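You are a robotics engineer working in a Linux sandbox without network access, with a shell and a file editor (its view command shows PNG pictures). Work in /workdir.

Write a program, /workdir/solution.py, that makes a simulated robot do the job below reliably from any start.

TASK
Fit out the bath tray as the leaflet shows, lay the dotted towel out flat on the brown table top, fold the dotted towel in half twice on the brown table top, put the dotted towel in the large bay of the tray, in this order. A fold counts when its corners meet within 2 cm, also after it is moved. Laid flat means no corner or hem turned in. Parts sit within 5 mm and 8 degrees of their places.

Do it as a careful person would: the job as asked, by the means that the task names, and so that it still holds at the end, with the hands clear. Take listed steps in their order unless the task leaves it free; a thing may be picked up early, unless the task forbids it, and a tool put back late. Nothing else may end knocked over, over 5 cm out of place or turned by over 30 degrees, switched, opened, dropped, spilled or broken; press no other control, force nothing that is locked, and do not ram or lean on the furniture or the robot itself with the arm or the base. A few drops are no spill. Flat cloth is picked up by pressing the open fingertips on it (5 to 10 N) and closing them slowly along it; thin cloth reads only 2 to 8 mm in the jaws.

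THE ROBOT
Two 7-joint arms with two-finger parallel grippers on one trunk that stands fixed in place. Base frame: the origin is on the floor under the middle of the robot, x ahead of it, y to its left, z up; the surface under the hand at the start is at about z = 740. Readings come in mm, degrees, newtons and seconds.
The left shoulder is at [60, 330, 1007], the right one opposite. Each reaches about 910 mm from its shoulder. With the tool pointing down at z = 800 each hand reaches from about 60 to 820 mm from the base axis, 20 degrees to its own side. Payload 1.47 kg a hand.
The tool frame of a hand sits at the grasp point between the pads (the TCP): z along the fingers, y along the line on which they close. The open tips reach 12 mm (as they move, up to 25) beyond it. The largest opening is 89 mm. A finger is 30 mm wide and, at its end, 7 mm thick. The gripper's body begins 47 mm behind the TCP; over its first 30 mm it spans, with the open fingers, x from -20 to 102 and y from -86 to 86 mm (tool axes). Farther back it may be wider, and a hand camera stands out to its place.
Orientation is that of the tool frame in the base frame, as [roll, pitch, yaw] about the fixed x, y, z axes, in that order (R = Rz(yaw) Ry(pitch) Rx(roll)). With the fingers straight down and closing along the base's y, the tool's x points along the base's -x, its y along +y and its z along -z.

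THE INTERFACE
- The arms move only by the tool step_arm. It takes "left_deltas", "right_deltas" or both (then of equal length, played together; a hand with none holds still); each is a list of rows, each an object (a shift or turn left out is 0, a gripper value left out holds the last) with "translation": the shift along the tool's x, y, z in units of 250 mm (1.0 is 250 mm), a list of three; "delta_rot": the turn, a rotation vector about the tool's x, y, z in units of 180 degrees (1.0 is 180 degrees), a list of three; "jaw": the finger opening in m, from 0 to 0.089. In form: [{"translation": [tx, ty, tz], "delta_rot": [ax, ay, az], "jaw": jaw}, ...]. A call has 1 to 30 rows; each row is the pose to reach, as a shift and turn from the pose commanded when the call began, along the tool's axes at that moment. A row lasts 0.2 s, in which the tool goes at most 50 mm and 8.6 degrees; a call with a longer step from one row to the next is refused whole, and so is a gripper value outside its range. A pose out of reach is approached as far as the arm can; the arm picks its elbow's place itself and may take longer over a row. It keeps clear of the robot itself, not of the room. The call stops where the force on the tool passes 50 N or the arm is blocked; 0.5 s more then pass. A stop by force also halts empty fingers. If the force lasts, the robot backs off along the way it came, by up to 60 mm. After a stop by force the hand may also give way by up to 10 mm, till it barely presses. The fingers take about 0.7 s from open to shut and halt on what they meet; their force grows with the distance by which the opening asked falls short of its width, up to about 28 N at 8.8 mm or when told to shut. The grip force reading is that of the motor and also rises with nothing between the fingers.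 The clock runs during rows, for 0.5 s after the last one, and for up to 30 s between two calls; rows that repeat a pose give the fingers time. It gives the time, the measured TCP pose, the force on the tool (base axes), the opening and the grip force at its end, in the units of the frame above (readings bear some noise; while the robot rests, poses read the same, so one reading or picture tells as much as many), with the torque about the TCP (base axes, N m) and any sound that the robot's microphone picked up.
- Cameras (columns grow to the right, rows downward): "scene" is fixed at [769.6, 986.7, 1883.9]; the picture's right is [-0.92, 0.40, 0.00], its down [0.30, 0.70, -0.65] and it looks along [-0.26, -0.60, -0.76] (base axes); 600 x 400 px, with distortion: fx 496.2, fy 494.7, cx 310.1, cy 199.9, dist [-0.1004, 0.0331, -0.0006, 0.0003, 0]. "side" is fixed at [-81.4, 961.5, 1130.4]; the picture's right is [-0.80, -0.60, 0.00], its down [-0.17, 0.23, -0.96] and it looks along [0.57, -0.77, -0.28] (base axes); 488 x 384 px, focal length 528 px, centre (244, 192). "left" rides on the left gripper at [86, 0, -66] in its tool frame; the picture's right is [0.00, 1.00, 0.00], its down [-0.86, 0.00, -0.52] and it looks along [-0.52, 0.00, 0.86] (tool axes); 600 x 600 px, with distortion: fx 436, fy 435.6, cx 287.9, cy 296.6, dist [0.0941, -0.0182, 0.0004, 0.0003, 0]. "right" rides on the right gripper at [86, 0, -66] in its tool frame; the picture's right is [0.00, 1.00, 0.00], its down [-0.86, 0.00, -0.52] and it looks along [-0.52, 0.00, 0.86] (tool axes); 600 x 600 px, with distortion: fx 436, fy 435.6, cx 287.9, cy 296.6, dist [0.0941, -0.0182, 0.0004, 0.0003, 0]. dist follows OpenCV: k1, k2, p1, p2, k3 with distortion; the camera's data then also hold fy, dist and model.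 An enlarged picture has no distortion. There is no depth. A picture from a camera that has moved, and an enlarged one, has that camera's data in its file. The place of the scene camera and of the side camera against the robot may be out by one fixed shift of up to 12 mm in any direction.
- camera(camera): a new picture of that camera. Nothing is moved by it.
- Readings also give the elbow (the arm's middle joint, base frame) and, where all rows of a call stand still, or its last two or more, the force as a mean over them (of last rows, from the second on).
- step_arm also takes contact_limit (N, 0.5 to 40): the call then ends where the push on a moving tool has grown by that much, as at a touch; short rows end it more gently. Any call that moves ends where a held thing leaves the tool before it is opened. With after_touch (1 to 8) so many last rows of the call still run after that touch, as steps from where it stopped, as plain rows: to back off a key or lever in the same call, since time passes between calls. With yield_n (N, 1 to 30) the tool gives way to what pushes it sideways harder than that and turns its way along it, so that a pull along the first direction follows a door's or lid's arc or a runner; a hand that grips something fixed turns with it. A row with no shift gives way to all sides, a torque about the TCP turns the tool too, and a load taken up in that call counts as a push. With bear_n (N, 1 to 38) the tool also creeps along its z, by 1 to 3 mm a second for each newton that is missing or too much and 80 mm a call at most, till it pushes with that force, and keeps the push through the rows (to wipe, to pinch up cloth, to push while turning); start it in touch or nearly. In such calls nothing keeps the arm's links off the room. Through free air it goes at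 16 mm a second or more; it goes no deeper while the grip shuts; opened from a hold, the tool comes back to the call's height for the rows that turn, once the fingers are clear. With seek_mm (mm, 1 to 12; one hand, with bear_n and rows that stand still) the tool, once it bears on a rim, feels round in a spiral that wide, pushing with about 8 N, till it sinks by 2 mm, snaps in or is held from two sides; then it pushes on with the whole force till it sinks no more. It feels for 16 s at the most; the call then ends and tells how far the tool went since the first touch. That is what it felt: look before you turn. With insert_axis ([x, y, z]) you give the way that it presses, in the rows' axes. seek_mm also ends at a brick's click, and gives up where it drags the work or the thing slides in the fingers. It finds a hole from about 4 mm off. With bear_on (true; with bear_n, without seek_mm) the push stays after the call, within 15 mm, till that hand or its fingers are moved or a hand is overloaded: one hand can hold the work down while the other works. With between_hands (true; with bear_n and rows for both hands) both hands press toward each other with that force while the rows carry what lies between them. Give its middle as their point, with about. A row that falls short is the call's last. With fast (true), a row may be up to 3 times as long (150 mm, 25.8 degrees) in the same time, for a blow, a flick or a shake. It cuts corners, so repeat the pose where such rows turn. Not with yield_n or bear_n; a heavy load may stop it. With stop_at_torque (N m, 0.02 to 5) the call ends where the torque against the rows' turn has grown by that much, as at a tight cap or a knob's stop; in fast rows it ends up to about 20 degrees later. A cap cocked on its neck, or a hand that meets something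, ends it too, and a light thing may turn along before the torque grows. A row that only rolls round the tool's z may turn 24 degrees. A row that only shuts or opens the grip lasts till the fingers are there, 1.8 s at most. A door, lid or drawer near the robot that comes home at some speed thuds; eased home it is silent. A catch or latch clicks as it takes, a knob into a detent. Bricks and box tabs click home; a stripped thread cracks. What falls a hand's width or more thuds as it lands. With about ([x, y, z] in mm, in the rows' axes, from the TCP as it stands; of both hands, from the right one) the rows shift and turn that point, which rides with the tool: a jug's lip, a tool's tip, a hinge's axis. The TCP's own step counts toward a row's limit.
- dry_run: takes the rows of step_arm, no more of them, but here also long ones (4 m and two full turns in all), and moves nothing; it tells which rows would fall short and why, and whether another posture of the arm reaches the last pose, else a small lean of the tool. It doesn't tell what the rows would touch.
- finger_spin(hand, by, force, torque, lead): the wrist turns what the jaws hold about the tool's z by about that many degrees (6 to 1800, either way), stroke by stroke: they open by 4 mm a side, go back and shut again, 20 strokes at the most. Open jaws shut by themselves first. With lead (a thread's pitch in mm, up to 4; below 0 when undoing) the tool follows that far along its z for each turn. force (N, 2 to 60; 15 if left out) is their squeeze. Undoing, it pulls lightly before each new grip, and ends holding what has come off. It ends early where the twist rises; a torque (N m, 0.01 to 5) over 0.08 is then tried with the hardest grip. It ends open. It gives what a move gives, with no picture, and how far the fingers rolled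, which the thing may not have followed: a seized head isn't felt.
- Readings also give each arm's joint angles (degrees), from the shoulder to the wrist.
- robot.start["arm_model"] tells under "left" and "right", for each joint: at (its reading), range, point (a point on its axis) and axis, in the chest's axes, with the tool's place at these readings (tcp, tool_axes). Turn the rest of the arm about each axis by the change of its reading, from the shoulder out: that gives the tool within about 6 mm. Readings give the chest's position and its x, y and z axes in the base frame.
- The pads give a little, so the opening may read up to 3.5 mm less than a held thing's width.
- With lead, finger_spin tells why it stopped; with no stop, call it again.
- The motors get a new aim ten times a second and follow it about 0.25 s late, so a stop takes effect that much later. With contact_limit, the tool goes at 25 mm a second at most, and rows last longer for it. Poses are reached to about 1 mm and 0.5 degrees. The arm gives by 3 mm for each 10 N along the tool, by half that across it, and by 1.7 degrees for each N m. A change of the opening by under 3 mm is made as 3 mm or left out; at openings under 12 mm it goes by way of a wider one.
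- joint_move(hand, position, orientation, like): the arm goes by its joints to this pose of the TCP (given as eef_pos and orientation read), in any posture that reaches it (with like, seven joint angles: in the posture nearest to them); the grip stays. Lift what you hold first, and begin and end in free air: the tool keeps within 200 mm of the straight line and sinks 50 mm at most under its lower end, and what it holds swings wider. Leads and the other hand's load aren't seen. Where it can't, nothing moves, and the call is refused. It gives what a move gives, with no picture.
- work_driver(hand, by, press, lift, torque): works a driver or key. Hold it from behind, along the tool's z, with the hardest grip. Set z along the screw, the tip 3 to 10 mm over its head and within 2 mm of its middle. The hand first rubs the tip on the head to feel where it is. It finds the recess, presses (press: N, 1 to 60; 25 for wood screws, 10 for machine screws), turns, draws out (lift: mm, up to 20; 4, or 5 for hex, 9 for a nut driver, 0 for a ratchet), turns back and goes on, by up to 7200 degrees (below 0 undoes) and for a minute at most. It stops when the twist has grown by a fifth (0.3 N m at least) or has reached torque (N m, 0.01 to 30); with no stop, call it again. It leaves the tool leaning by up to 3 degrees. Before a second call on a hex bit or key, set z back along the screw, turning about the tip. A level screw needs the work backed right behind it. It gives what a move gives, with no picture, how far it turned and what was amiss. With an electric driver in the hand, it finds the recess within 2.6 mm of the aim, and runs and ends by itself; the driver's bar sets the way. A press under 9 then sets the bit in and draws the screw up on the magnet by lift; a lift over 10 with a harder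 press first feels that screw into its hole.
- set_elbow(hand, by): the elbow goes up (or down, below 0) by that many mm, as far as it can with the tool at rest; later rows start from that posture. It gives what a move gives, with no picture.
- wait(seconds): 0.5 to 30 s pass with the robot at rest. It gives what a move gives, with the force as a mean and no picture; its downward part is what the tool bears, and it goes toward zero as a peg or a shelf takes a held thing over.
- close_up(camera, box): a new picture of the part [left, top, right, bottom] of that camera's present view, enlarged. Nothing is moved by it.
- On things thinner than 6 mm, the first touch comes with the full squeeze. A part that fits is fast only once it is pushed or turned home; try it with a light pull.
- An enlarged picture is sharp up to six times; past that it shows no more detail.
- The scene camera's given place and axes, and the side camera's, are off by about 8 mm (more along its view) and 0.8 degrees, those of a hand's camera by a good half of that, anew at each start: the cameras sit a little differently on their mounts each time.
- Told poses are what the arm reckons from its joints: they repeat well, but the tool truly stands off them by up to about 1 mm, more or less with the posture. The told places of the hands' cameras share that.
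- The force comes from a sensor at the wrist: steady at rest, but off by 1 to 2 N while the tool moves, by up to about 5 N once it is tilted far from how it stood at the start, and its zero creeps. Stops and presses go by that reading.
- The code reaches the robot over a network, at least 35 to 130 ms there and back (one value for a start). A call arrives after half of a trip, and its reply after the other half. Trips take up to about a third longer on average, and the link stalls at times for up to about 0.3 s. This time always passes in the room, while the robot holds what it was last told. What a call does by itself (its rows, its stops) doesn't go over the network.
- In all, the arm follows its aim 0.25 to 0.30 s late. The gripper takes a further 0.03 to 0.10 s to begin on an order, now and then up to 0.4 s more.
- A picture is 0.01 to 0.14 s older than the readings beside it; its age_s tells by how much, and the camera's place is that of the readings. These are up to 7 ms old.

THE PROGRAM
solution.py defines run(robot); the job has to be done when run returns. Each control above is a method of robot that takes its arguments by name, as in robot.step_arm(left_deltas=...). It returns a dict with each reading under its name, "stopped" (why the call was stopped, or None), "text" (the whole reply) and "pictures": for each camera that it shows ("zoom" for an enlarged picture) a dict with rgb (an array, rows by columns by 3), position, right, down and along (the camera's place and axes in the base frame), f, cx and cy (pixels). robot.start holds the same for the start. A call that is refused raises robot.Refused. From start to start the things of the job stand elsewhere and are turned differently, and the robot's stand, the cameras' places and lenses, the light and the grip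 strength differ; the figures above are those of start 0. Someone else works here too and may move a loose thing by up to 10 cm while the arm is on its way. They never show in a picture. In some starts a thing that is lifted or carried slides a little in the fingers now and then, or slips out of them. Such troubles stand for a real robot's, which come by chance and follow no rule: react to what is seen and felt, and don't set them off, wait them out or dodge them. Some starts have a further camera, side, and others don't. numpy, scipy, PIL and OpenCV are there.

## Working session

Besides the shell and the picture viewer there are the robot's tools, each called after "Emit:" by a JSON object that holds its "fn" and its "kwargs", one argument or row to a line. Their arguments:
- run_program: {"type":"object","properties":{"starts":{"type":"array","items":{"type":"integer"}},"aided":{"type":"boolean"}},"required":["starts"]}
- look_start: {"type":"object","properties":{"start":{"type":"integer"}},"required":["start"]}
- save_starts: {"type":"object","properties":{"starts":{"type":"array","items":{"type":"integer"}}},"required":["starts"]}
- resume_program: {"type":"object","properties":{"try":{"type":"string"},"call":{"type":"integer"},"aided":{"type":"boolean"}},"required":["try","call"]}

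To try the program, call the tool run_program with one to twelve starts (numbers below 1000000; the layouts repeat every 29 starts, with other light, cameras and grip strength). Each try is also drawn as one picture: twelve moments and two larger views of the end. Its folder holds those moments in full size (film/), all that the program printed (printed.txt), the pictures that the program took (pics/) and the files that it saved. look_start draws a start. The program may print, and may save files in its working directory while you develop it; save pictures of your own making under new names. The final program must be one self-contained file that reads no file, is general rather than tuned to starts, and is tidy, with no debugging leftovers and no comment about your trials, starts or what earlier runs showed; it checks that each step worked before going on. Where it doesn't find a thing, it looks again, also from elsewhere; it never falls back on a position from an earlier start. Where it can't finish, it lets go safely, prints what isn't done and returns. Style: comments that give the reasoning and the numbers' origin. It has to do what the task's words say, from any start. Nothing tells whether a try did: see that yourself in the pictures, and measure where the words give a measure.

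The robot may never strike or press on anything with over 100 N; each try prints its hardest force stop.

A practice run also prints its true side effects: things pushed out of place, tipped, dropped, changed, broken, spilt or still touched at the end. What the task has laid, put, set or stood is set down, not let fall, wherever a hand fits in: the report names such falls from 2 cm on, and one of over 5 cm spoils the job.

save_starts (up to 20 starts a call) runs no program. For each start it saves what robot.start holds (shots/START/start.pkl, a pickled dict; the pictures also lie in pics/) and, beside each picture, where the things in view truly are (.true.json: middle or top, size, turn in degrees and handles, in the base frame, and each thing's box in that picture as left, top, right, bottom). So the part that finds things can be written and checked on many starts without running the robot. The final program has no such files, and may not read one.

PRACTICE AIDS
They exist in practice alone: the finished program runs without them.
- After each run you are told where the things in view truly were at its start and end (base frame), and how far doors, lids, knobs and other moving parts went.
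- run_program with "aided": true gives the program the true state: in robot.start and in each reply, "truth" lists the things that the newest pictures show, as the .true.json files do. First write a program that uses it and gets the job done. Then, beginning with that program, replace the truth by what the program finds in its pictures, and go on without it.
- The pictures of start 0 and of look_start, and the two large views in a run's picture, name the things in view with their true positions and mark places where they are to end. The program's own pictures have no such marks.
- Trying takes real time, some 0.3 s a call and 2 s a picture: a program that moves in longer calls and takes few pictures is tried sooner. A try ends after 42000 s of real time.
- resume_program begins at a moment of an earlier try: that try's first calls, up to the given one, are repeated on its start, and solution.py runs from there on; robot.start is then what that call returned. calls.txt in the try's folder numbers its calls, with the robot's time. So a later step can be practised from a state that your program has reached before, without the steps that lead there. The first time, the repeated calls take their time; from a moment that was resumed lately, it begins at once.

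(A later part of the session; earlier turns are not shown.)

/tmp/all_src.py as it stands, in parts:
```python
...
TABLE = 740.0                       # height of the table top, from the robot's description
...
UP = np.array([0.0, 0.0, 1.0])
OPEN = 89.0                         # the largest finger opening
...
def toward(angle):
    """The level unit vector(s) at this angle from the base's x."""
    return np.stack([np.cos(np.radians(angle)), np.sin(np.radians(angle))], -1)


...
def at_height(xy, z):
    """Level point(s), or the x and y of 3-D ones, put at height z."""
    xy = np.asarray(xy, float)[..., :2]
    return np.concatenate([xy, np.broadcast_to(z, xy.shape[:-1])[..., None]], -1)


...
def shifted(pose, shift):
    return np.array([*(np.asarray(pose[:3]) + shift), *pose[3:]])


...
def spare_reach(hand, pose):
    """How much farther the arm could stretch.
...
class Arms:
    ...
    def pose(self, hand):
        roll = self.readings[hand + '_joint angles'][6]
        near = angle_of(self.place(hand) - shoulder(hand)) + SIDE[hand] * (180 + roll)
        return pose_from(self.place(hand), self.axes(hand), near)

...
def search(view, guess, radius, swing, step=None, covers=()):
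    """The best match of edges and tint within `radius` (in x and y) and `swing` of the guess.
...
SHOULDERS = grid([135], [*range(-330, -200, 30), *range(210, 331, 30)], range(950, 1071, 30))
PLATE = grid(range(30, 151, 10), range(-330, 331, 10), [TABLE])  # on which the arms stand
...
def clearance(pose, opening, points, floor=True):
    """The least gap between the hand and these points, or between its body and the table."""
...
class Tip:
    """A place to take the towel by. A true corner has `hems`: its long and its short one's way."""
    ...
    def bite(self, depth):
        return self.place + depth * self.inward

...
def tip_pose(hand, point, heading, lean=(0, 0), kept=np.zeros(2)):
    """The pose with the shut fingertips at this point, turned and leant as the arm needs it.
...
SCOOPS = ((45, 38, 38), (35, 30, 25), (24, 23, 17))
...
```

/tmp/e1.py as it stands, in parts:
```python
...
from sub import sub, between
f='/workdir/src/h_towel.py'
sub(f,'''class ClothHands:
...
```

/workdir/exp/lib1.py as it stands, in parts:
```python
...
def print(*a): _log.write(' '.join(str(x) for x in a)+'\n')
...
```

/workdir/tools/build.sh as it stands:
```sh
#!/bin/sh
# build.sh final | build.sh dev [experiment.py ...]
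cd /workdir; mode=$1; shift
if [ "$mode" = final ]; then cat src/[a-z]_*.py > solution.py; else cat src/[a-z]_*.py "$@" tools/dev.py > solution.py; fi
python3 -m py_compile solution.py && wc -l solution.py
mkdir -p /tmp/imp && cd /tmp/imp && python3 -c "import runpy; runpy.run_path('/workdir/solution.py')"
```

Emit:
{"fn": "run_program", "kwargs": {
  "starts": [261,262,263,264,265,266],
  "aided": true
}}

```text
start 261: the program ran to its end; ended at 9 s after 4 calls; force stops 0; side effects: none; picture: runs/039_start261/film.png
truly, at the start (base frame, mm): bottle stand middle [387.0, 312.0, 765.0], turned 120.0 degrees; small shampoo bottle middle [572.0, 503.0, 785.0], turned -98.0 degrees; small conditioner bottle middle [422.0, 605.0, 785.0], turned 71.0 degrees; small body wash bottle middle [437.0, 496.0, 785.0], turned 69.0 degrees; blue soap dish middle [529.0, 281.0, 765.0], turned 45.0 degrees; yuzu soap middle [502.0, 423.0, 753.0], turned 2.0 degrees; dotted towel middle [505.0, 148.0, 762.0], its own corners [[503.0, 129.0, 741.0], [618.0, 114.0, 748.0], [429.0, 98.0, 772.0], [340.0, 139.0, 741.0]], 22% lying open; brown table top top [640.0, 50.0, 740.0], turned -90.0 degrees; large bay of the tray top [475.0, -280.0, 746.0], turned -90.0 degrees; cypress bath tray middle [475.0, -250.0, 761.0], turned -90.0 degrees; leaflet middle [765.0, -68.0, 873.0], turned -94.0 degrees
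truly, at the end (base frame, mm): bottle stand middle [387.0, 312.0, 765.0], turned 120.0 degrees; small shampoo bottle middle [572.0, 503.0, 785.0], turned -98.0 degrees; small conditioner bottle middle [422.0, 605.0, 785.0], turned 71.0 degrees; small body wash bottle middle [437.0, 496.0, 785.0], turned 69.0 degrees; blue soap dish middle [529.0, 281.0, 765.0], turned 45.0 degrees; yuzu soap middle [502.0, 423.0, 753.0], turned 2.0 degrees; dotted towel middle [505.0, 148.0, 762.0], its own corners [[503.0, 129.0, 741.0], [618.0, 114.0, 748.0], [429.0, 98.0, 772.0], [340.0, 139.0, 741.0]], 22% lying open; brown table top top [640.0, 50.0, 740.0], turned -90.0 degrees; large bay of the tray top [475.0, -280.0, 746.0], turned -90.0 degrees; cypress bath tray middle [475.0, -250.0, 761.0], turned -90.0 degrees
EXC

start 262: the program ran to its end; ended at 10 s after 4 calls; force stops 0; side effects: none; picture: runs/039_start262/film.png
truly, at the start (base frame, mm): bottle stand middle [475.0, 253.0, 765.0], turned -165.0 degrees; small shampoo bottle middle [657.0, 261.0, 785.0], turned -13.0 degrees; small conditioner bottle middle [738.0, 443.0, 785.0], turned 142.0 degrees; small body wash bottle middle [469.0, 501.0, 785.0], turned 176.0 degrees; blue soap dish middle [559.0, 431.0, 765.0], turned 43.0 degrees; yuzu soap middle [603.0, 196.0, 753.0], turned -68.0 degrees; dotted towel middle [545.0, 60.0, 765.0], its own corners [[557.0, 73.0, 741.0], [678.0, 45.0, 750.0], [455.0, 60.0, 768.0], [382.0, 30.0, 742.0]], 22% lying open; brown table top top [690.0, 0.0, 740.0], turned -90.0 degrees; large bay of the tray top [525.0, -330.0, 746.0], turned -90.0 degrees; cypress bath tray middle [525.0, -300.0, 761.0], turned -90.0 degrees
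truly, at the end (base frame, mm): bottle stand middle [475.0, 253.0, 765.0], turned -165.0 degrees; small shampoo bottle middle [657.0, 261.0, 785.0], turned -13.0 degrees; small conditioner bottle middle [738.0, 443.0, 785.0], turned 142.0 degrees; small body wash bottle middle [469.0, 501.0, 785.0], turned 176.0 degrees; blue soap dish middle [559.0, 431.0, 765.0], turned 43.0 degrees; yuzu soap middle [603.0, 196.0, 753.0], turned -68.0 degrees; dotted towel middle [545.0, 60.0, 765.0], its own corners [[557.0, 73.0, 741.0], [678.0, 45.0, 750.0], [455.0, 60.0, 768.0], [382.0, 30.0, 742.0]], 22% lying open; brown table top top [690.0, 0.0, 740.0], turned -90.0 degrees; large bay of the tray top [525.0, -330.0, 746.0], turned -90.0 degrees; cypress bath tray middle [525.0, -300.0, 761.0], turned -90.0 degrees
EXC

start 263: the program ran to its end; ended at 9 s after 4 calls; force stops 0; side effects: none; picture: runs/039_start263/film.png
truly, at the start (base frame, mm): bottle stand middle [430.0, 383.0, 765.0], turned 119.0 degrees; small shampoo bottle middle [240.0, 450.0, 785.0], turned 43.0 degrees; small conditioner bottle middle [472.0, 263.0, 785.0], turned 93.0 degrees; small body wash bottle middle [322.0, 480.0, 785.0], turned 105.0 degrees; blue soap dish middle [708.0, 456.0, 765.0], turned -17.0 degrees; yuzu soap middle [423.0, 525.0, 753.0], turned -126.0 degrees; dotted towel middle [379.0, 52.0, 763.0], its own corners [[408.0, 62.0, 741.0], [503.0, 31.0, 752.0], [308.0, -28.0, 781.0], [230.0, 4.0, 741.0]], 23% lying open; brown table top top [540.0, 50.0, 740.0], turned -90.0 degrees; large bay of the tray top [375.0, -280.0, 746.0], turned -90.0 degrees; cypress bath tray middle [375.0, -250.0, 761.0], turned -90.0 degrees; leaflet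 middle [717.0, 99.0, 873.0], turned -87.0 degrees
truly, at the end (base frame, mm): bottle stand middle [430.0, 383.0, 765.0], turned 119.0 degrees; small shampoo bottle middle [240.0, 450.0, 785.0], turned 43.0 degrees; small conditioner bottle middle [472.0, 263.0, 785.0], turned 93.0 degrees; small body wash bottle middle [322.0, 480.0, 785.0], turned 105.0 degrees; blue soap dish middle [708.0, 456.0, 765.0], turned -17.0 degrees; yuzu soap middle [423.0, 525.0, 753.0], turned -126.0 degrees; dotted towel middle [379.0, 52.0, 763.0], its own corners [[408.0, 62.0, 741.0], [503.0, 31.0, 752.0], [308.0, -28.0, 781.0], [230.0, 4.0, 741.0]], 23% lying open; brown table top top [540.0, 50.0, 740.0], turned -90.0 degrees; large bay of the tray top [375.0, -280.0, 746.0], turned -90.0 degrees; cypress bath tray middle [375.0, -250.0, 761.0], turned -90.0 degrees
EXC

start 264: the program ran to its end; ended at 11 s after 4 calls; force stops 0; side effects: none; picture: runs/039_start264/film.png
truly, at the start (base frame, mm): bottle stand middle [371.0, 367.0, 765.0], turned 0.0 degrees; small shampoo bottle middle [577.0, 270.0, 785.0], turned 5.0 degrees; small conditioner bottle middle [598.0, 370.0, 785.0], turned 101.0 degrees; small body wash bottle middle [439.0, 326.0, 785.0], turned 166.0 degrees; blue soap dish middle [579.0, 184.0, 765.0], turned 110.0 degrees; yuzu soap middle [670.0, 406.0, 753.0], turned 116.0 degrees; dotted towel middle [523.0, -21.0, 762.0], its own corners [[533.0, -8.0, 741.0], [640.0, -30.0, 746.0], [456.0, -50.0, 767.0], [397.0, -94.0, 741.0]], 21% lying open; brown table top top [690.0, -50.0, 740.0], turned -90.0 degrees; large bay of the tray top [525.0, -380.0, 746.0], turned -90.0 degrees; cypress bath tray middle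 [525.0, -350.0, 761.0], turned -90.0 degrees; leaflet middle [824.0, -162.0, 873.0], turned -81.0 degrees
truly, at the end (base frame, mm): bottle stand middle [371.0, 367.0, 765.0], turned 0.0 degrees; small shampoo bottle middle [577.0, 270.0, 785.0], turned 5.0 degrees; small conditioner bottle middle [598.0, 370.0, 785.0], turned 101.0 degrees; small body wash bottle middle [439.0, 326.0, 785.0], turned 166.0 degrees; blue soap dish middle [579.0, 184.0, 765.0], turned 110.0 degrees; yuzu soap middle [670.0, 406.0, 753.0], turned 116.0 degrees; dotted towel middle [523.0, -21.0, 762.0], its own corners [[533.0, -8.0, 741.0], [640.0, -30.0, 746.0], [456.0, -50.0, 767.0], [397.0, -94.0, 741.0]], 21% lying open; brown table top top [690.0, -50.0, 740.0], turned -90.0 degrees; large bay of the tray top [525.0, -380.0, 746.0], turned -90.0 degrees; cypress bath tray middle [525.0, -350.0, 761.0], turned -90.0 degrees
EXC

start 265: the program ran to its end; ended at 10 s after 4 calls; force stops 0; side effects: none; picture: runs/039_start265/film.png
truly, at the start (base frame, mm): bottle stand middle [465.0, 158.0, 765.0], turned 16.0 degrees; small shampoo bottle middle [661.0, 404.0, 785.0], turned -16.0 degrees; small conditioner bottle middle [546.0, 96.0, 785.0], turned -80.0 degrees; small body wash bottle middle [483.0, 293.0, 785.0], turned -110.0 degrees; blue soap dish middle [656.0, 152.0, 765.0], turned 83.0 degrees; yuzu soap middle [650.0, 247.0, 753.0], turned 53.0 degrees; dotted towel middle [608.0, -66.0, 762.0], its own corners [[630.0, -52.0, 741.0], [735.0, -116.0, 747.0], [554.0, -17.0, 769.0], [448.0, -56.0, 741.0]], 20% lying open; brown table top top [740.0, -100.0, 740.0], turned -90.0 degrees; large bay of the tray top [575.0,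 -430.0, 746.0], turned -90.0 degrees; cypress bath tray middle [575.0, -400.0, 761.0], turned -90.0 degrees
truly, at the end (base frame, mm): bottle stand middle [465.0, 158.0, 765.0], turned 16.0 degrees; small shampoo bottle middle [661.0, 404.0, 785.0], turned -16.0 degrees; small conditioner bottle middle [546.0, 96.0, 785.0], turned -80.0 degrees; small body wash bottle middle [483.0, 293.0, 785.0], turned -110.0 degrees; blue soap dish middle [656.0, 152.0, 765.0], turned 83.0 degrees; yuzu soap middle [650.0, 247.0, 753.0], turned 53.0 degrees; dotted towel middle [608.0, -66.0, 762.0], its own corners [[630.0, -52.0, 741.0], [735.0, -116.0, 747.0], [554.0, -17.0, 769.0], [448.0, -56.0, 741.0]], 20% lying open; brown table top top [740.0, -100.0, 740.0], turned -90.0 degrees; large bay of the tray top [575.0, -430.0, 746.0], turned -90.0 degrees; cypress bath tray middle [575.0, -400.0, 761.0], turned -90.0 degrees
EXC

start 266: the program ran to its end; ended at 10 s after 4 calls; force stops 0; side effects: none; picture: runs/039_start266/film.png
truly, at the start (base frame, mm): bottle stand middle [411.0, 204.0, 765.0], turned 11.0 degrees; small shampoo bottle middle [676.0, 238.0, 785.0], turned 55.0 degrees; small conditioner bottle middle [750.0, 292.0, 785.0], turned -127.0 degrees; small body wash bottle middle [470.0, 394.0, 785.0], turned -3.0 degrees; blue soap dish middle [787.0, 185.0, 765.0], turned 159.0 degrees; yuzu soap middle [544.0, 242.0, 753.0], turned -62.0 degrees; dotted towel middle [601.0, -38.0, 762.0], its own corners [[603.0, -34.0, 741.0], [717.0, -81.0, 748.0], [509.0, -25.0, 756.0], [437.0, -36.0, 741.0]], 21% lying open; brown table top top [690.0, -100.0, 740.0], turned -90.0 degrees; large bay of the tray top [525.0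, -430.0, 746.0], turned -90.0 degrees; cypress bath tray middle [525.0, -400.0, 761.0], turned -90.0 degrees; folded blue t-shirt middle [522.0, 975.0, 771.0], turned -89.0 degrees; folded blue t-shirt middle [525.0, 980.0, 750.0], turned -91.0 degrees
truly, at the end (base frame, mm): bottle stand middle [411.0, 204.0, 765.0], turned 11.0 degrees; small shampoo bottle middle [676.0, 238.0, 785.0], turned 55.0 degrees; small conditioner bottle middle [750.0, 292.0, 785.0], turned -127.0 degrees; small body wash bottle middle [470.0, 394.0, 785.0], turned -3.0 degrees; blue soap dish middle [787.0, 185.0, 765.0], turned 159.0 degrees; yuzu soap middle [544.0, 242.0, 753.0], turned -62.0 degrees; dotted towel middle [601.0, -38.0, 762.0], its own corners [[603.0, -34.0, 741.0], [717.0, -81.0, 748.0], [509.0, -25.0, 756.0], [437.0, -36.0, 741.0]], 21% lying open; brown table top top [690.0, -100.0, 740.0], turned -90.0 degrees; large bay of the tray top [525.0, -430.0, 746.0], turned -90.0 degrees; cypress bath tray middle [525.0, -400.0, 761.0], turned -90.0 degrees
EXC
```

```bash
cd /workdir; sed -i "s#f='/workdir/src/h_towel.py'#f='src/h_towel.py'#" /tmp/e1.py; python3 /tmp/e1.py && sh tools/build.sh dev exp/p2.py && grep -c "class Scoop" solution.py
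```

```text
2724 solution.py
1
```

Emit:
{"fn": "run_program", "kwargs": {
  "starts": [261,262,263,264,265,266],
  "aided": true
}}

```text
start 261: the program ran to its end; ended at 29 s after 164 calls; force stops 0; side effects: none; picture: runs/040_start261/film.png
truly, at the start (base frame, mm): bottle stand middle [387.0, 312.0, 765.0], turned 120.0 degrees; small shampoo bottle middle [572.0, 503.0, 785.0], turned -98.0 degrees; small conditioner bottle middle [422.0, 605.0, 785.0], turned 71.0 degrees; small body wash bottle middle [437.0, 496.0, 785.0], turned 69.0 degrees; blue soap dish middle [529.0, 281.0, 765.0], turned 45.0 degrees; yuzu soap middle [502.0, 423.0, 753.0], turned 2.0 degrees; dotted towel middle [505.0, 148.0, 762.0], its own corners [[503.0, 129.0, 741.0], [618.0, 114.0, 748.0], [429.0, 98.0, 772.0], [340.0, 139.0, 741.0]], 22% lying open; brown table top top [640.0, 50.0, 740.0], turned -90.0 degrees; large bay of the tray top [475.0, -280.0, 746.0], turned -90.0 degrees; cypress bath tray middle [475.0, -250.0, 761.0], turned -90.0 degrees; leaflet middle [765.0, -68.0, 873.0], turned -94.0 degrees
truly, at the end (base frame, mm): bottle stand middle [387.0, 312.0, 765.0], turned 120.0 degrees; small shampoo bottle middle [572.0, 503.0, 785.0], turned -98.0 degrees; small conditioner bottle middle [422.0, 605.0, 785.0], turned 71.0 degrees; small body wash bottle middle [437.0, 496.0, 785.0], turned 69.0 degrees; blue soap dish middle [529.0, 281.0, 765.0], turned 45.0 degrees; yuzu soap middle [502.0, 423.0, 753.0], turned 2.0 degrees; dotted towel middle [505.0, 148.0, 762.0], its own corners [[503.0, 129.0, 741.0], [618.0, 114.0, 748.0], [429.0, 98.0, 772.0], [340.0, 139.0, 741.0]], 22% lying open; brown table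 top top [640.0, 50.0, 740.0], turned -90.0 degrees; large bay of the tray top [475.0, -280.0, 746.0], turned -90.0 degrees; leaflet middle [765.0, -68.0, 873.0], turned -94.0 degrees; cypress bath tray middle [475.0, -250.0, 761.0], turned -90.0 degrees

start 262: the program ran to its end; ended at 42 s after 164 calls; force stops 0; side effects: none; picture: runs/040_start262/film.png
truly, at the start (base frame, mm): bottle stand middle [475.0, 253.0, 765.0], turned -165.0 degrees; small shampoo bottle middle [657.0, 261.0, 785.0], turned -13.0 degrees; small conditioner bottle middle [738.0, 443.0, 785.0], turned 142.0 degrees; small body wash bottle middle [469.0, 501.0, 785.0], turned 176.0 degrees; blue soap dish middle [559.0, 431.0, 765.0], turned 43.0 degrees; yuzu soap middle [603.0, 196.0, 753.0], turned -68.0 degrees; dotted towel middle [545.0, 60.0, 765.0], its own corners [[557.0, 73.0, 741.0], [678.0, 45.0, 750.0], [455.0, 60.0, 768.0], [382.0, 30.0, 742.0]], 22% lying open; brown table top top [690.0, 0.0, 740.0], turned -90.0 degrees; large bay of the tray top [525.0, -330.0, 746.0], turned -90.0 degrees; cypress bath tray middle [525.0, -300.0, 761.0], turned -90.0 degrees
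truly, at the end (base frame, mm): bottle stand middle [475.0, 253.0, 765.0], turned -165.0 degrees; small shampoo bottle middle [657.0, 261.0, 785.0], turned -13.0 degrees; small conditioner bottle middle [738.0, 443.0, 785.0], turned 142.0 degrees; small body wash bottle middle [469.0, 501.0, 785.0], turned 176.0 degrees; blue soap dish middle [559.0, 431.0, 765.0], turned 43.0 degrees; yuzu soap middle [603.0, 196.0, 753.0], turned -68.0 degrees; dotted towel middle [545.0, 60.0, 765.0], its own corners [[557.0, 73.0, 741.0], [678.0, 45.0, 750.0], [455.0, 60.0, 768.0], [382.0, 30.0, 742.0]], 22% lying open; brown table top top [690.0, 0.0, 740.0], turned -90.0 degrees; large bay of the tray top [525.0, -330.0, 746.0], turned -90.0 degrees

start 263: the program ran to its end; ended at 31 s after 164 calls; force stops 0; side effects: none; picture: runs/040_start263/film.png
truly, at the start (base frame, mm): bottle stand middle [430.0, 383.0, 765.0], turned 119.0 degrees; small shampoo bottle middle [240.0, 450.0, 785.0], turned 43.0 degrees; small conditioner bottle middle [472.0, 263.0, 785.0], turned 93.0 degrees; small body wash bottle middle [322.0, 480.0, 785.0], turned 105.0 degrees; blue soap dish middle [708.0, 456.0, 765.0], turned -17.0 degrees; yuzu soap middle [423.0, 525.0, 753.0], turned -126.0 degrees; dotted towel middle [379.0, 52.0, 763.0], its own corners [[408.0, 62.0, 741.0], [503.0, 31.0, 752.0], [308.0, -28.0, 781.0], [230.0, 4.0, 741.0]], 23% lying open; brown table top top [540.0, 50.0, 740.0], turned -90.0 degrees; large bay of the tray top [375.0, -280.0, 746.0], turned -90.0 degrees; cypress bath tray middle [375.0, -250.0, 761.0], turned -90.0 degrees; leaflet middle [717.0, 99.0, 873.0], turned -87.0 degrees
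truly, at the end (base frame, mm): bottle stand middle [430.0, 383.0, 765.0], turned 119.0 degrees; small shampoo bottle middle [240.0, 450.0, 785.0], turned 43.0 degrees; small conditioner bottle middle [472.0, 263.0, 785.0], turned 93.0 degrees; small body wash bottle middle [322.0, 480.0, 785.0], turned 105.0 degrees; blue soap dish middle [708.0, 456.0, 765.0], turned -17.0 degrees; yuzu soap middle [423.0, 525.0, 753.0], turned -126.0 degrees; dotted towel middle [379.0, 52.0, 763.0], its own corners [[408.0, 62.0, 741.0], [503.0, 31.0, 752.0], [308.0, -28.0, 781.0], [230.0, 4.0, 741.0]], 23% lying open; brown table top top [540.0, 50.0, 740.0], turned -90.0 degrees; large bay of the tray top [375.0, -280.0, 746.0], turned -90.0 degrees; cypress bath tray middle [375.0, -250.0, 761.0], turned -90.0 degrees

start 264: the program ran to its end; ended at 31 s after 101 calls; force stops 0; side effects: none; picture: runs/040_start264/film.png
truly, at the start (base frame, mm): bottle stand middle [371.0, 367.0, 765.0], turned 0.0 degrees; small shampoo bottle middle [577.0, 270.0, 785.0], turned 5.0 degrees; small conditioner bottle middle [598.0, 370.0, 785.0], turned 101.0 degrees; small body wash bottle middle [439.0, 326.0, 785.0], turned 166.0 degrees; blue soap dish middle [579.0, 184.0, 765.0], turned 110.0 degrees; yuzu soap middle [670.0, 406.0, 753.0], turned 116.0 degrees; dotted towel middle [523.0, -21.0, 762.0], its own corners [[533.0, -8.0, 741.0], [640.0, -30.0, 746.0], [456.0, -50.0, 767.0], [397.0, -94.0, 741.0]], 21% lying open; brown table top top [690.0, -50.0, 740.0], turned -90.0 degrees; large bay of the tray top [525.0, -380.0, 746.0], turned -90.0 degrees; cypress bath tray middle [525.0, -350.0, 761.0], turned -90.0 degrees; leaflet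 middle [824.0, -162.0, 873.0], turned -81.0 degrees
truly, at the end (base frame, mm): bottle stand middle [371.0, 367.0, 765.0], turned 0.0 degrees; small shampoo bottle middle [577.0, 270.0, 785.0], turned 5.0 degrees; small conditioner bottle middle [598.0, 370.0, 785.0], turned 101.0 degrees; small body wash bottle middle [439.0, 326.0, 785.0], turned 166.0 degrees; blue soap dish middle [579.0, 184.0, 765.0], turned 110.0 degrees; yuzu soap middle [670.0, 406.0, 753.0], turned 116.0 degrees; dotted towel middle [523.0, -21.0, 762.0], its own corners [[533.0, -8.0, 741.0], [640.0, -30.0, 746.0], [456.0, -50.0, 767.0], [397.0, -94.0, 741.0]], 21% lying open; brown table top top [690.0, -50.0, 740.0], turned -90.0 degrees
EXC

start 265: the program ran to its end; ended at 28 s after 164 calls; force stops 0; side effects: none; picture: runs/040_start265/film.png
truly, at the start (base frame, mm): bottle stand middle [465.0, 158.0, 765.0], turned 16.0 degrees; small shampoo bottle middle [661.0, 404.0, 785.0], turned -16.0 degrees; small conditioner bottle middle [546.0, 96.0, 785.0], turned -80.0 degrees; small body wash bottle middle [483.0, 293.0, 785.0], turned -110.0 degrees; blue soap dish middle [656.0, 152.0, 765.0], turned 83.0 degrees; yuzu soap middle [650.0, 247.0, 753.0], turned 53.0 degrees; dotted towel middle [608.0, -66.0, 762.0], its own corners [[630.0, -52.0, 741.0], [735.0, -116.0, 747.0], [554.0, -17.0, 769.0], [448.0, -56.0, 741.0]], 20% lying open; brown table top top [740.0, -100.0, 740.0], turned -90.0 degrees; large bay of the tray top [575.0, -430.0, 746.0], turned -90.0 degrees; cypress bath tray middle [575.0, -400.0, 761.0], turned -90.0 degrees
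truly, at the end (base frame, mm): bottle stand middle [465.0, 158.0, 765.0], turned 16.0 degrees; small shampoo bottle middle [661.0, 404.0, 785.0], turned -16.0 degrees; small conditioner bottle middle [546.0, 96.0, 785.0], turned -80.0 degrees; small body wash bottle middle [483.0, 293.0, 785.0], turned -110.0 degrees; blue soap dish middle [656.0, 152.0, 765.0], turned 83.0 degrees; yuzu soap middle [650.0, 247.0, 753.0], turned 53.0 degrees; dotted towel middle [608.0, -66.0, 762.0], its own corners [[630.0, -52.0, 741.0], [735.0, -116.0, 747.0], [554.0, -17.0, 769.0], [448.0, -56.0, 741.0]], 20% lying open; brown table top top [740.0, -100.0, 740.0], turned -90.0 degrees; large bay of the tray top [575.0, -430.0, 746.0], turned -90.0 degrees; cypress bath tray middle [575.0, -400.0, 761.0], turned -90.0 degrees

start 266: the program ran to its end; ended at 33 s after 148 calls; force stops 0; side effects: none; picture: runs/040_start266/film.png
truly, at the start (base frame, mm): bottle stand middle [411.0, 204.0, 765.0], turned 11.0 degrees; small shampoo bottle middle [676.0, 238.0, 785.0], turned 55.0 degrees; small conditioner bottle middle [750.0, 292.0, 785.0], turned -127.0 degrees; small body wash bottle middle [470.0, 394.0, 785.0], turned -3.0 degrees; blue soap dish middle [787.0, 185.0, 765.0], turned 159.0 degrees; yuzu soap middle [544.0, 242.0, 753.0], turned -62.0 degrees; dotted towel middle [601.0, -38.0, 762.0], its own corners [[603.0, -34.0, 741.0], [717.0, -81.0, 748.0], [509.0, -25.0, 756.0], [437.0, -36.0, 741.0]], 21% lying open; brown table top top [690.0, -100.0, 740.0], turned -90.0 degrees; large bay of the tray top [525.0, -430.0, 746.0], turned -90.0 degrees; cypress bath tray middle [525.0, -400.0, 761.0], turned -90.0 degrees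; folded blue t-shirt middle [522.0, 975.0, 771.0], turned -89.0 degrees; folded blue t-shirt middle [525.0, 980.0, 750.0], turned -91.0 degrees
truly, at the end (base frame, mm): bottle stand middle [411.0, 204.0, 765.0], turned 11.0 degrees; small shampoo bottle middle [676.0, 238.0, 785.0], turned 55.0 degrees; small conditioner bottle middle [750.0, 292.0, 785.0], turned -127.0 degrees; small body wash bottle middle [470.0, 394.0, 785.0], turned -3.0 degrees; blue soap dish middle [787.0, 185.0, 765.0], turned 159.0 degrees; yuzu soap middle [544.0, 242.0, 753.0], turned -62.0 degrees; dotted towel middle [601.0, -38.0, 762.0], its own corners [[603.0, -34.0, 741.0], [717.0, -81.0, 748.0], [509.0, -25.0, 756.0], [437.0, -36.0, 741.0]], 21% lying open; brown table top top [690.0, -100.0, 740.0], turned -90.0 degrees; large bay of the tray top [525.0, -430.0, 746.0], turned -90.0 degrees
```

```bash
cd /workdir; for s in 261 262 263 264 265 266; do grep -E "\] R |Error|TEXT" runs/040_start$s/log.txt | cut -d']' -f2- | cut -c1-300; done; cat runs/040_start*/log.txt | grep why | cut -d'[' -f2- | sed 's/[0-9.]\+/N/g' | cut -c1-110 | sort | uniq -c | sort -rn | head -12
```

```text
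 TEXT right hand would fall short: row 1, 2, 3, 4, 5, 6 (row 1: joint 4 at its end (1 is at the shoulder); short by 126.0 mm and 20.0 degrees; no clear posture reaches the last pose from here)
 R right 45 -1  -240 xxx xxx xxx xmm m.. 
 R right 45 -1  -200 xxx xxx xxm mmm m.. 
 R right 45 -1  -160 xxx xxx xxm mm. ... 
 R right 45 -1  -120 xxx xxm mmm m.. ... 
 R right 45 -1   -80 xxx xmm mm. m.. ... 
 R right 45 -1   -40 xxx x.. m.. ... ... 
 R right 45 -1     0 xxx x.. ... ... ... 
 R right 45 -1    40 xxx x.. ... ... ... 
 R right 45 -1    80 xxx x.. ... ... ... 
 R right 45 -1   120 xxx x.. ... ... ... 
 TEXT right hand would fall short: row 1, 2, 3, 4, 5, 6 (row 1: the arm would meet the robot's body; short by 122.0 mm and 19.0 degrees; no clear posture reaches the last pose from here)
 R right 45 1  -240 xxx xxx xxx xmm m.. 
 R right 45 1  -200 xxx xxx xxm mmm m.. 
 R right 45 1  -160 xxx xxx xxm mm. ... 
 R right 45 1  -120 xxx xxm mmm m.. ... 
 R right 45 1   -80 xxx xmm mm. m.. ... 
 R right 45 1   -40 xxx x.. m.. ... ... 
 R right 45 1     0 xxx x.. ... ... ... 
 R right 45 1    40 xxx x.. ... ... ... 
 R right 45 1    80 xxx x.. ... ... ... 
 R right 45 1   120 xxx x.. ... ... ... 
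 TEXT left hand would fall short: row 1, 2, 3, 4, 5, 6 (row 1: joint 2, 4 at its end (1 is at the shoulder); short by 97.0 mm and 16.0 degrees; no clear posture reaches the last pose from here)
 R left -45 -1   170 xxx xxx xxm mmm m.. 
 R left -45 -1   210 xxx xxx xxm mmm m.. 
 R left -45 -1   250 xxx xxx xxx xmm m.. 
 R left -45 -1   290 xxx xxx xxx xmm m.. 
 R left -45 -1   330 xxx xxx xxx mmm ... 
 R left -45 -1   370 xxx xxx xxm mm. ... 
 R left -45 -1   410 xxx xxx mmm ... ... 
 R left -45 -1   450 Bxx .mm ... ... ... 
 R left -45 -1   490 ..m ... ... ... ... 
 R left -45 -1   530 ... ... ... ... ... 
 TEXT right hand would fall short: row 3 (row 3: the arm would meet the robot's body; short by 22.0 mm and 0.0 degrees; no clear posture reaches the last pose from here; it does with the tool turned by [21.0, 21.0, 0.0] degrees about the base axes)
 R right -45 -1    20 BBB mm. m.. ... ... 
 R right -45 -1    60 xxx xm. m.. ... ... 
 R right -45 -1   100 xxx xxm xm. ... ... 
 R right -45 -1   140 xxx xxx xx. ... ... 
 R right -45 -1   180 xxx xxx xx. ... ... 
 R right -45 -1   220 xxx xxx BB. ... x.. 
 TEXT left hand would fall short: row 1, 2, 3, 4, 5, 6 (row 1: joint 2, 4 at its end (1 is at the shoulder); short by 97.0 mm and 15.0 degrees; no clear posture reaches the last pose from here)
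 R left -45 1   170 xxx xxx xxm mmm m.. 
 R left -45 1   210 xxx xxx xxm mmm m.. 
 R left -45 1   250 xxx xxx xxx xmm m.. 
 R left -45 1   290 xxx xxx xxx xmm m.. 
 R left -45 1   330 xxx xxx xxx mmm ... 
 R left -45 1   370 xxx xxx xxm mm. ... 
 R left -45 1   410 xxx xxx mmm ... ... 
 R left -45 1   450 xxx mmm ... ... ... 
 R left -45 1   490 mmm mmm mmm mmm ... 
 R left -45 1   530 mmm mmm mmm mmm mmm 
 TEXT right hand would fall short: row 2, 3, 4, 5, 6 (row 2: the arm would meet the robot's body; short by 24.0 mm and 0.0 degrees; no clear posture reaches the last pose from here)
 R right 0 -1  -120 xxx xmm m.. ... ... 
 R right 0 -1   -80 xxx x.. ... ... ... 
 R right 0 -1   -40 xxx x.. ... ... ... 
 R right 0 -1     0 xxx x.. ... ... ... 
 R right 0 -1    40 xxx x.. ... ... ... 
 R right 0 -1    80 xxx x.. ... ... ... 
 R right 0 -1   120 xxx x.. ... ... ... 
 R right 0 -1   160 xxx xxm xmm mm. m.. 
 R right 0 -1   200 xxx xxx xxx xm. m.. 
     64 'row N, N, N, N, N, N (row N: joint N, N at its end (N is at the shoulder); short by N mm and N degrees; no cl
     47 'row N, N, N, N, N, N (row N: joint N at its end (N is at the shoulder); short by N mm and N degrees; no clear
     42 "row N, N, N, N (row N: the arm would meet the robot's body; short by N mm and N degrees; no clear posture rea
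     24 "row N, N, N, N, N, N (row N: the arm would meet the robot's body; short by N mm and N degrees; no clear postu
     23 'row N, N, N (row N: the arm would meet the other arm; short by N mm and N degrees; no clear posture reaches t
     18 "row N, N, N, N, N (row N: the arm would meet the robot's body; short by N mm and N degrees; no clear posture 
     12 'row N, N, N, N, N, N (row N: the arm would meet the other arm; short by N mm and N degrees; no clear posture 
     11 "row N (row N: the arm would meet the robot's body; short by N mm and N degrees; no clear posture reaches the 
     10 'row N (row N: the arm would meet the other arm; short by N mm and N degrees; no clear posture reaches the las
     10 "row N (row N: the arm would meet the robot's body; short by N mm and N degrees; another posture of the arm re
      9 'row N, N, N, N, N, N (row N: joint N at its end (N is at the shoulder); short by N mm and N degrees; another 
      8 'row N, N, N, N, N, N (row N: joint N, N at its end (N is at the shoulder); short by N mm and N degrees; anoth
```

```bash
cd /workdir
cat > /tmp/f1.py <<'EOF'
import re,glob
exec(''.join(open(f).read() for f in sorted(glob.glob('/workdir/src/[a-h]_*.py'))))
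rows=[]
for s in (261,263,264,266):
    for l in open(f'/workdir/runs/040_start{s}/log.txt'):
        m=re.search(r'R (\w+) (-?\d+) (-?\d) +(-?\d+) (.*)',l)
        if not m: continue
        hand,ang,facing,y=m[1],int(m[2]),int(m[3]),int(m[4])
        for edge,g in zip((195,245,295,345,395),m[5].split()):
            for (lean,over,depth),c in zip(SCOOPS,g):
                sc=Scoop(hand,Tip(np.array([edge-(min(over,30) if ang else over),y]),toward(ang)),facing,edge,lean,depth)
                way=[sc.hover,*sc.way,sc.pose]; ops=[OPEN]*5+[0]
                if s==264:
                    p = tip_pose(hand, at_height(Tip(np.array([edge + 20., y]), toward(ang)).bite(24), TABLE + 8), sc.pose[3], lean * toward(ang)); way = [shifted(p, 60 * UP), p, shifted(p, [-25, 25, 0])]; ops = [0, 0, 44]
                rows.append((s,y,edge,lean,c in 'xB',max(spare_reach(hand,p) for p in way),min(clearance(p,o,SHOULDERS,False) for p,o in zip(way,ops)),min(clearance(p,o,PLATE,False) for p,o in zip(way,ops)),min(clearance(p,o,SHOULDERS-[25,0,0],False) for p,o in zip(way,ops))))
R=np.array(rows,float); np.set_printoptions(suppress=True,precision=0,linewidth=200)
ok=R[R[:,4]==0]; bad=R[R[:,4]==1]
print('ok: max spare',np.sort(ok[:,5])[-12:],'min plate',np.sort(ok[:,7])[:8],'sh0',(ok[:,6]<=0).sum(),'sh25',(ok[:,8]<=0).sum(), len(ok))
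for sp in (505,520,530,540):
  for col in (6,8):
    f=lambda r:(r[:,5]<sp)&(r[:,col]>0)&(r[:,7]>0)
    print(sp,col,'missed ok',(~f(ok)).sum(),'false ok',f(bad).sum())
print(bad[(bad[:,5]<530)&(bad[:,8]>0)&(bad[:,7]>0)])
EOF
python3 /tmp/f1.py
```

```text
ok: max spare [545. 546. 546. 547. 548. 548. 553. 559. 561. 563. 564. 567.] min plate [9. 9. 9. 9. 9. 9. 9. 9.] sh0 35 sh25 14 326
505 6 missed ok 68 false ok 7
505 8 missed ok 60 false ok 10
520 6 missed ok 52 false ok 7
520 8 missed ok 41 false ok 10
530 6 missed ok 42 false ok 7
530 8 missed ok 30 false ok 10
540 6 missed ok 41 false ok 9
540 8 missed ok 28 false ok 12
[[263. 450. 195.  45.   1. 504.  90.  81. 100.]
 [264.  20. 195.  45.   1. 245.  18.   7.   0.]
 [264.  20. 195.  35.   1. 273.  18.  19.   0.]
 [264.  20. 195.  25.   1. 299.  19.  22.  21.]
 [264. 140. 295.  35.   1. 136.   0.  85.   8.]
 [264. 180. 295.  35.   1.  97.   0.  85.  12.]
 [264. 220. 245.  25.   1.  93.   0.  50.   2.]
 [264. 220. 295.  45.   1.  36.   1.  73.  19.]
 [264. 220. 295.  35.   1.  58.   1.  85.  19.]
 [264. 220. 395.  45.   1.  12.  72. 150.  92.]]
```

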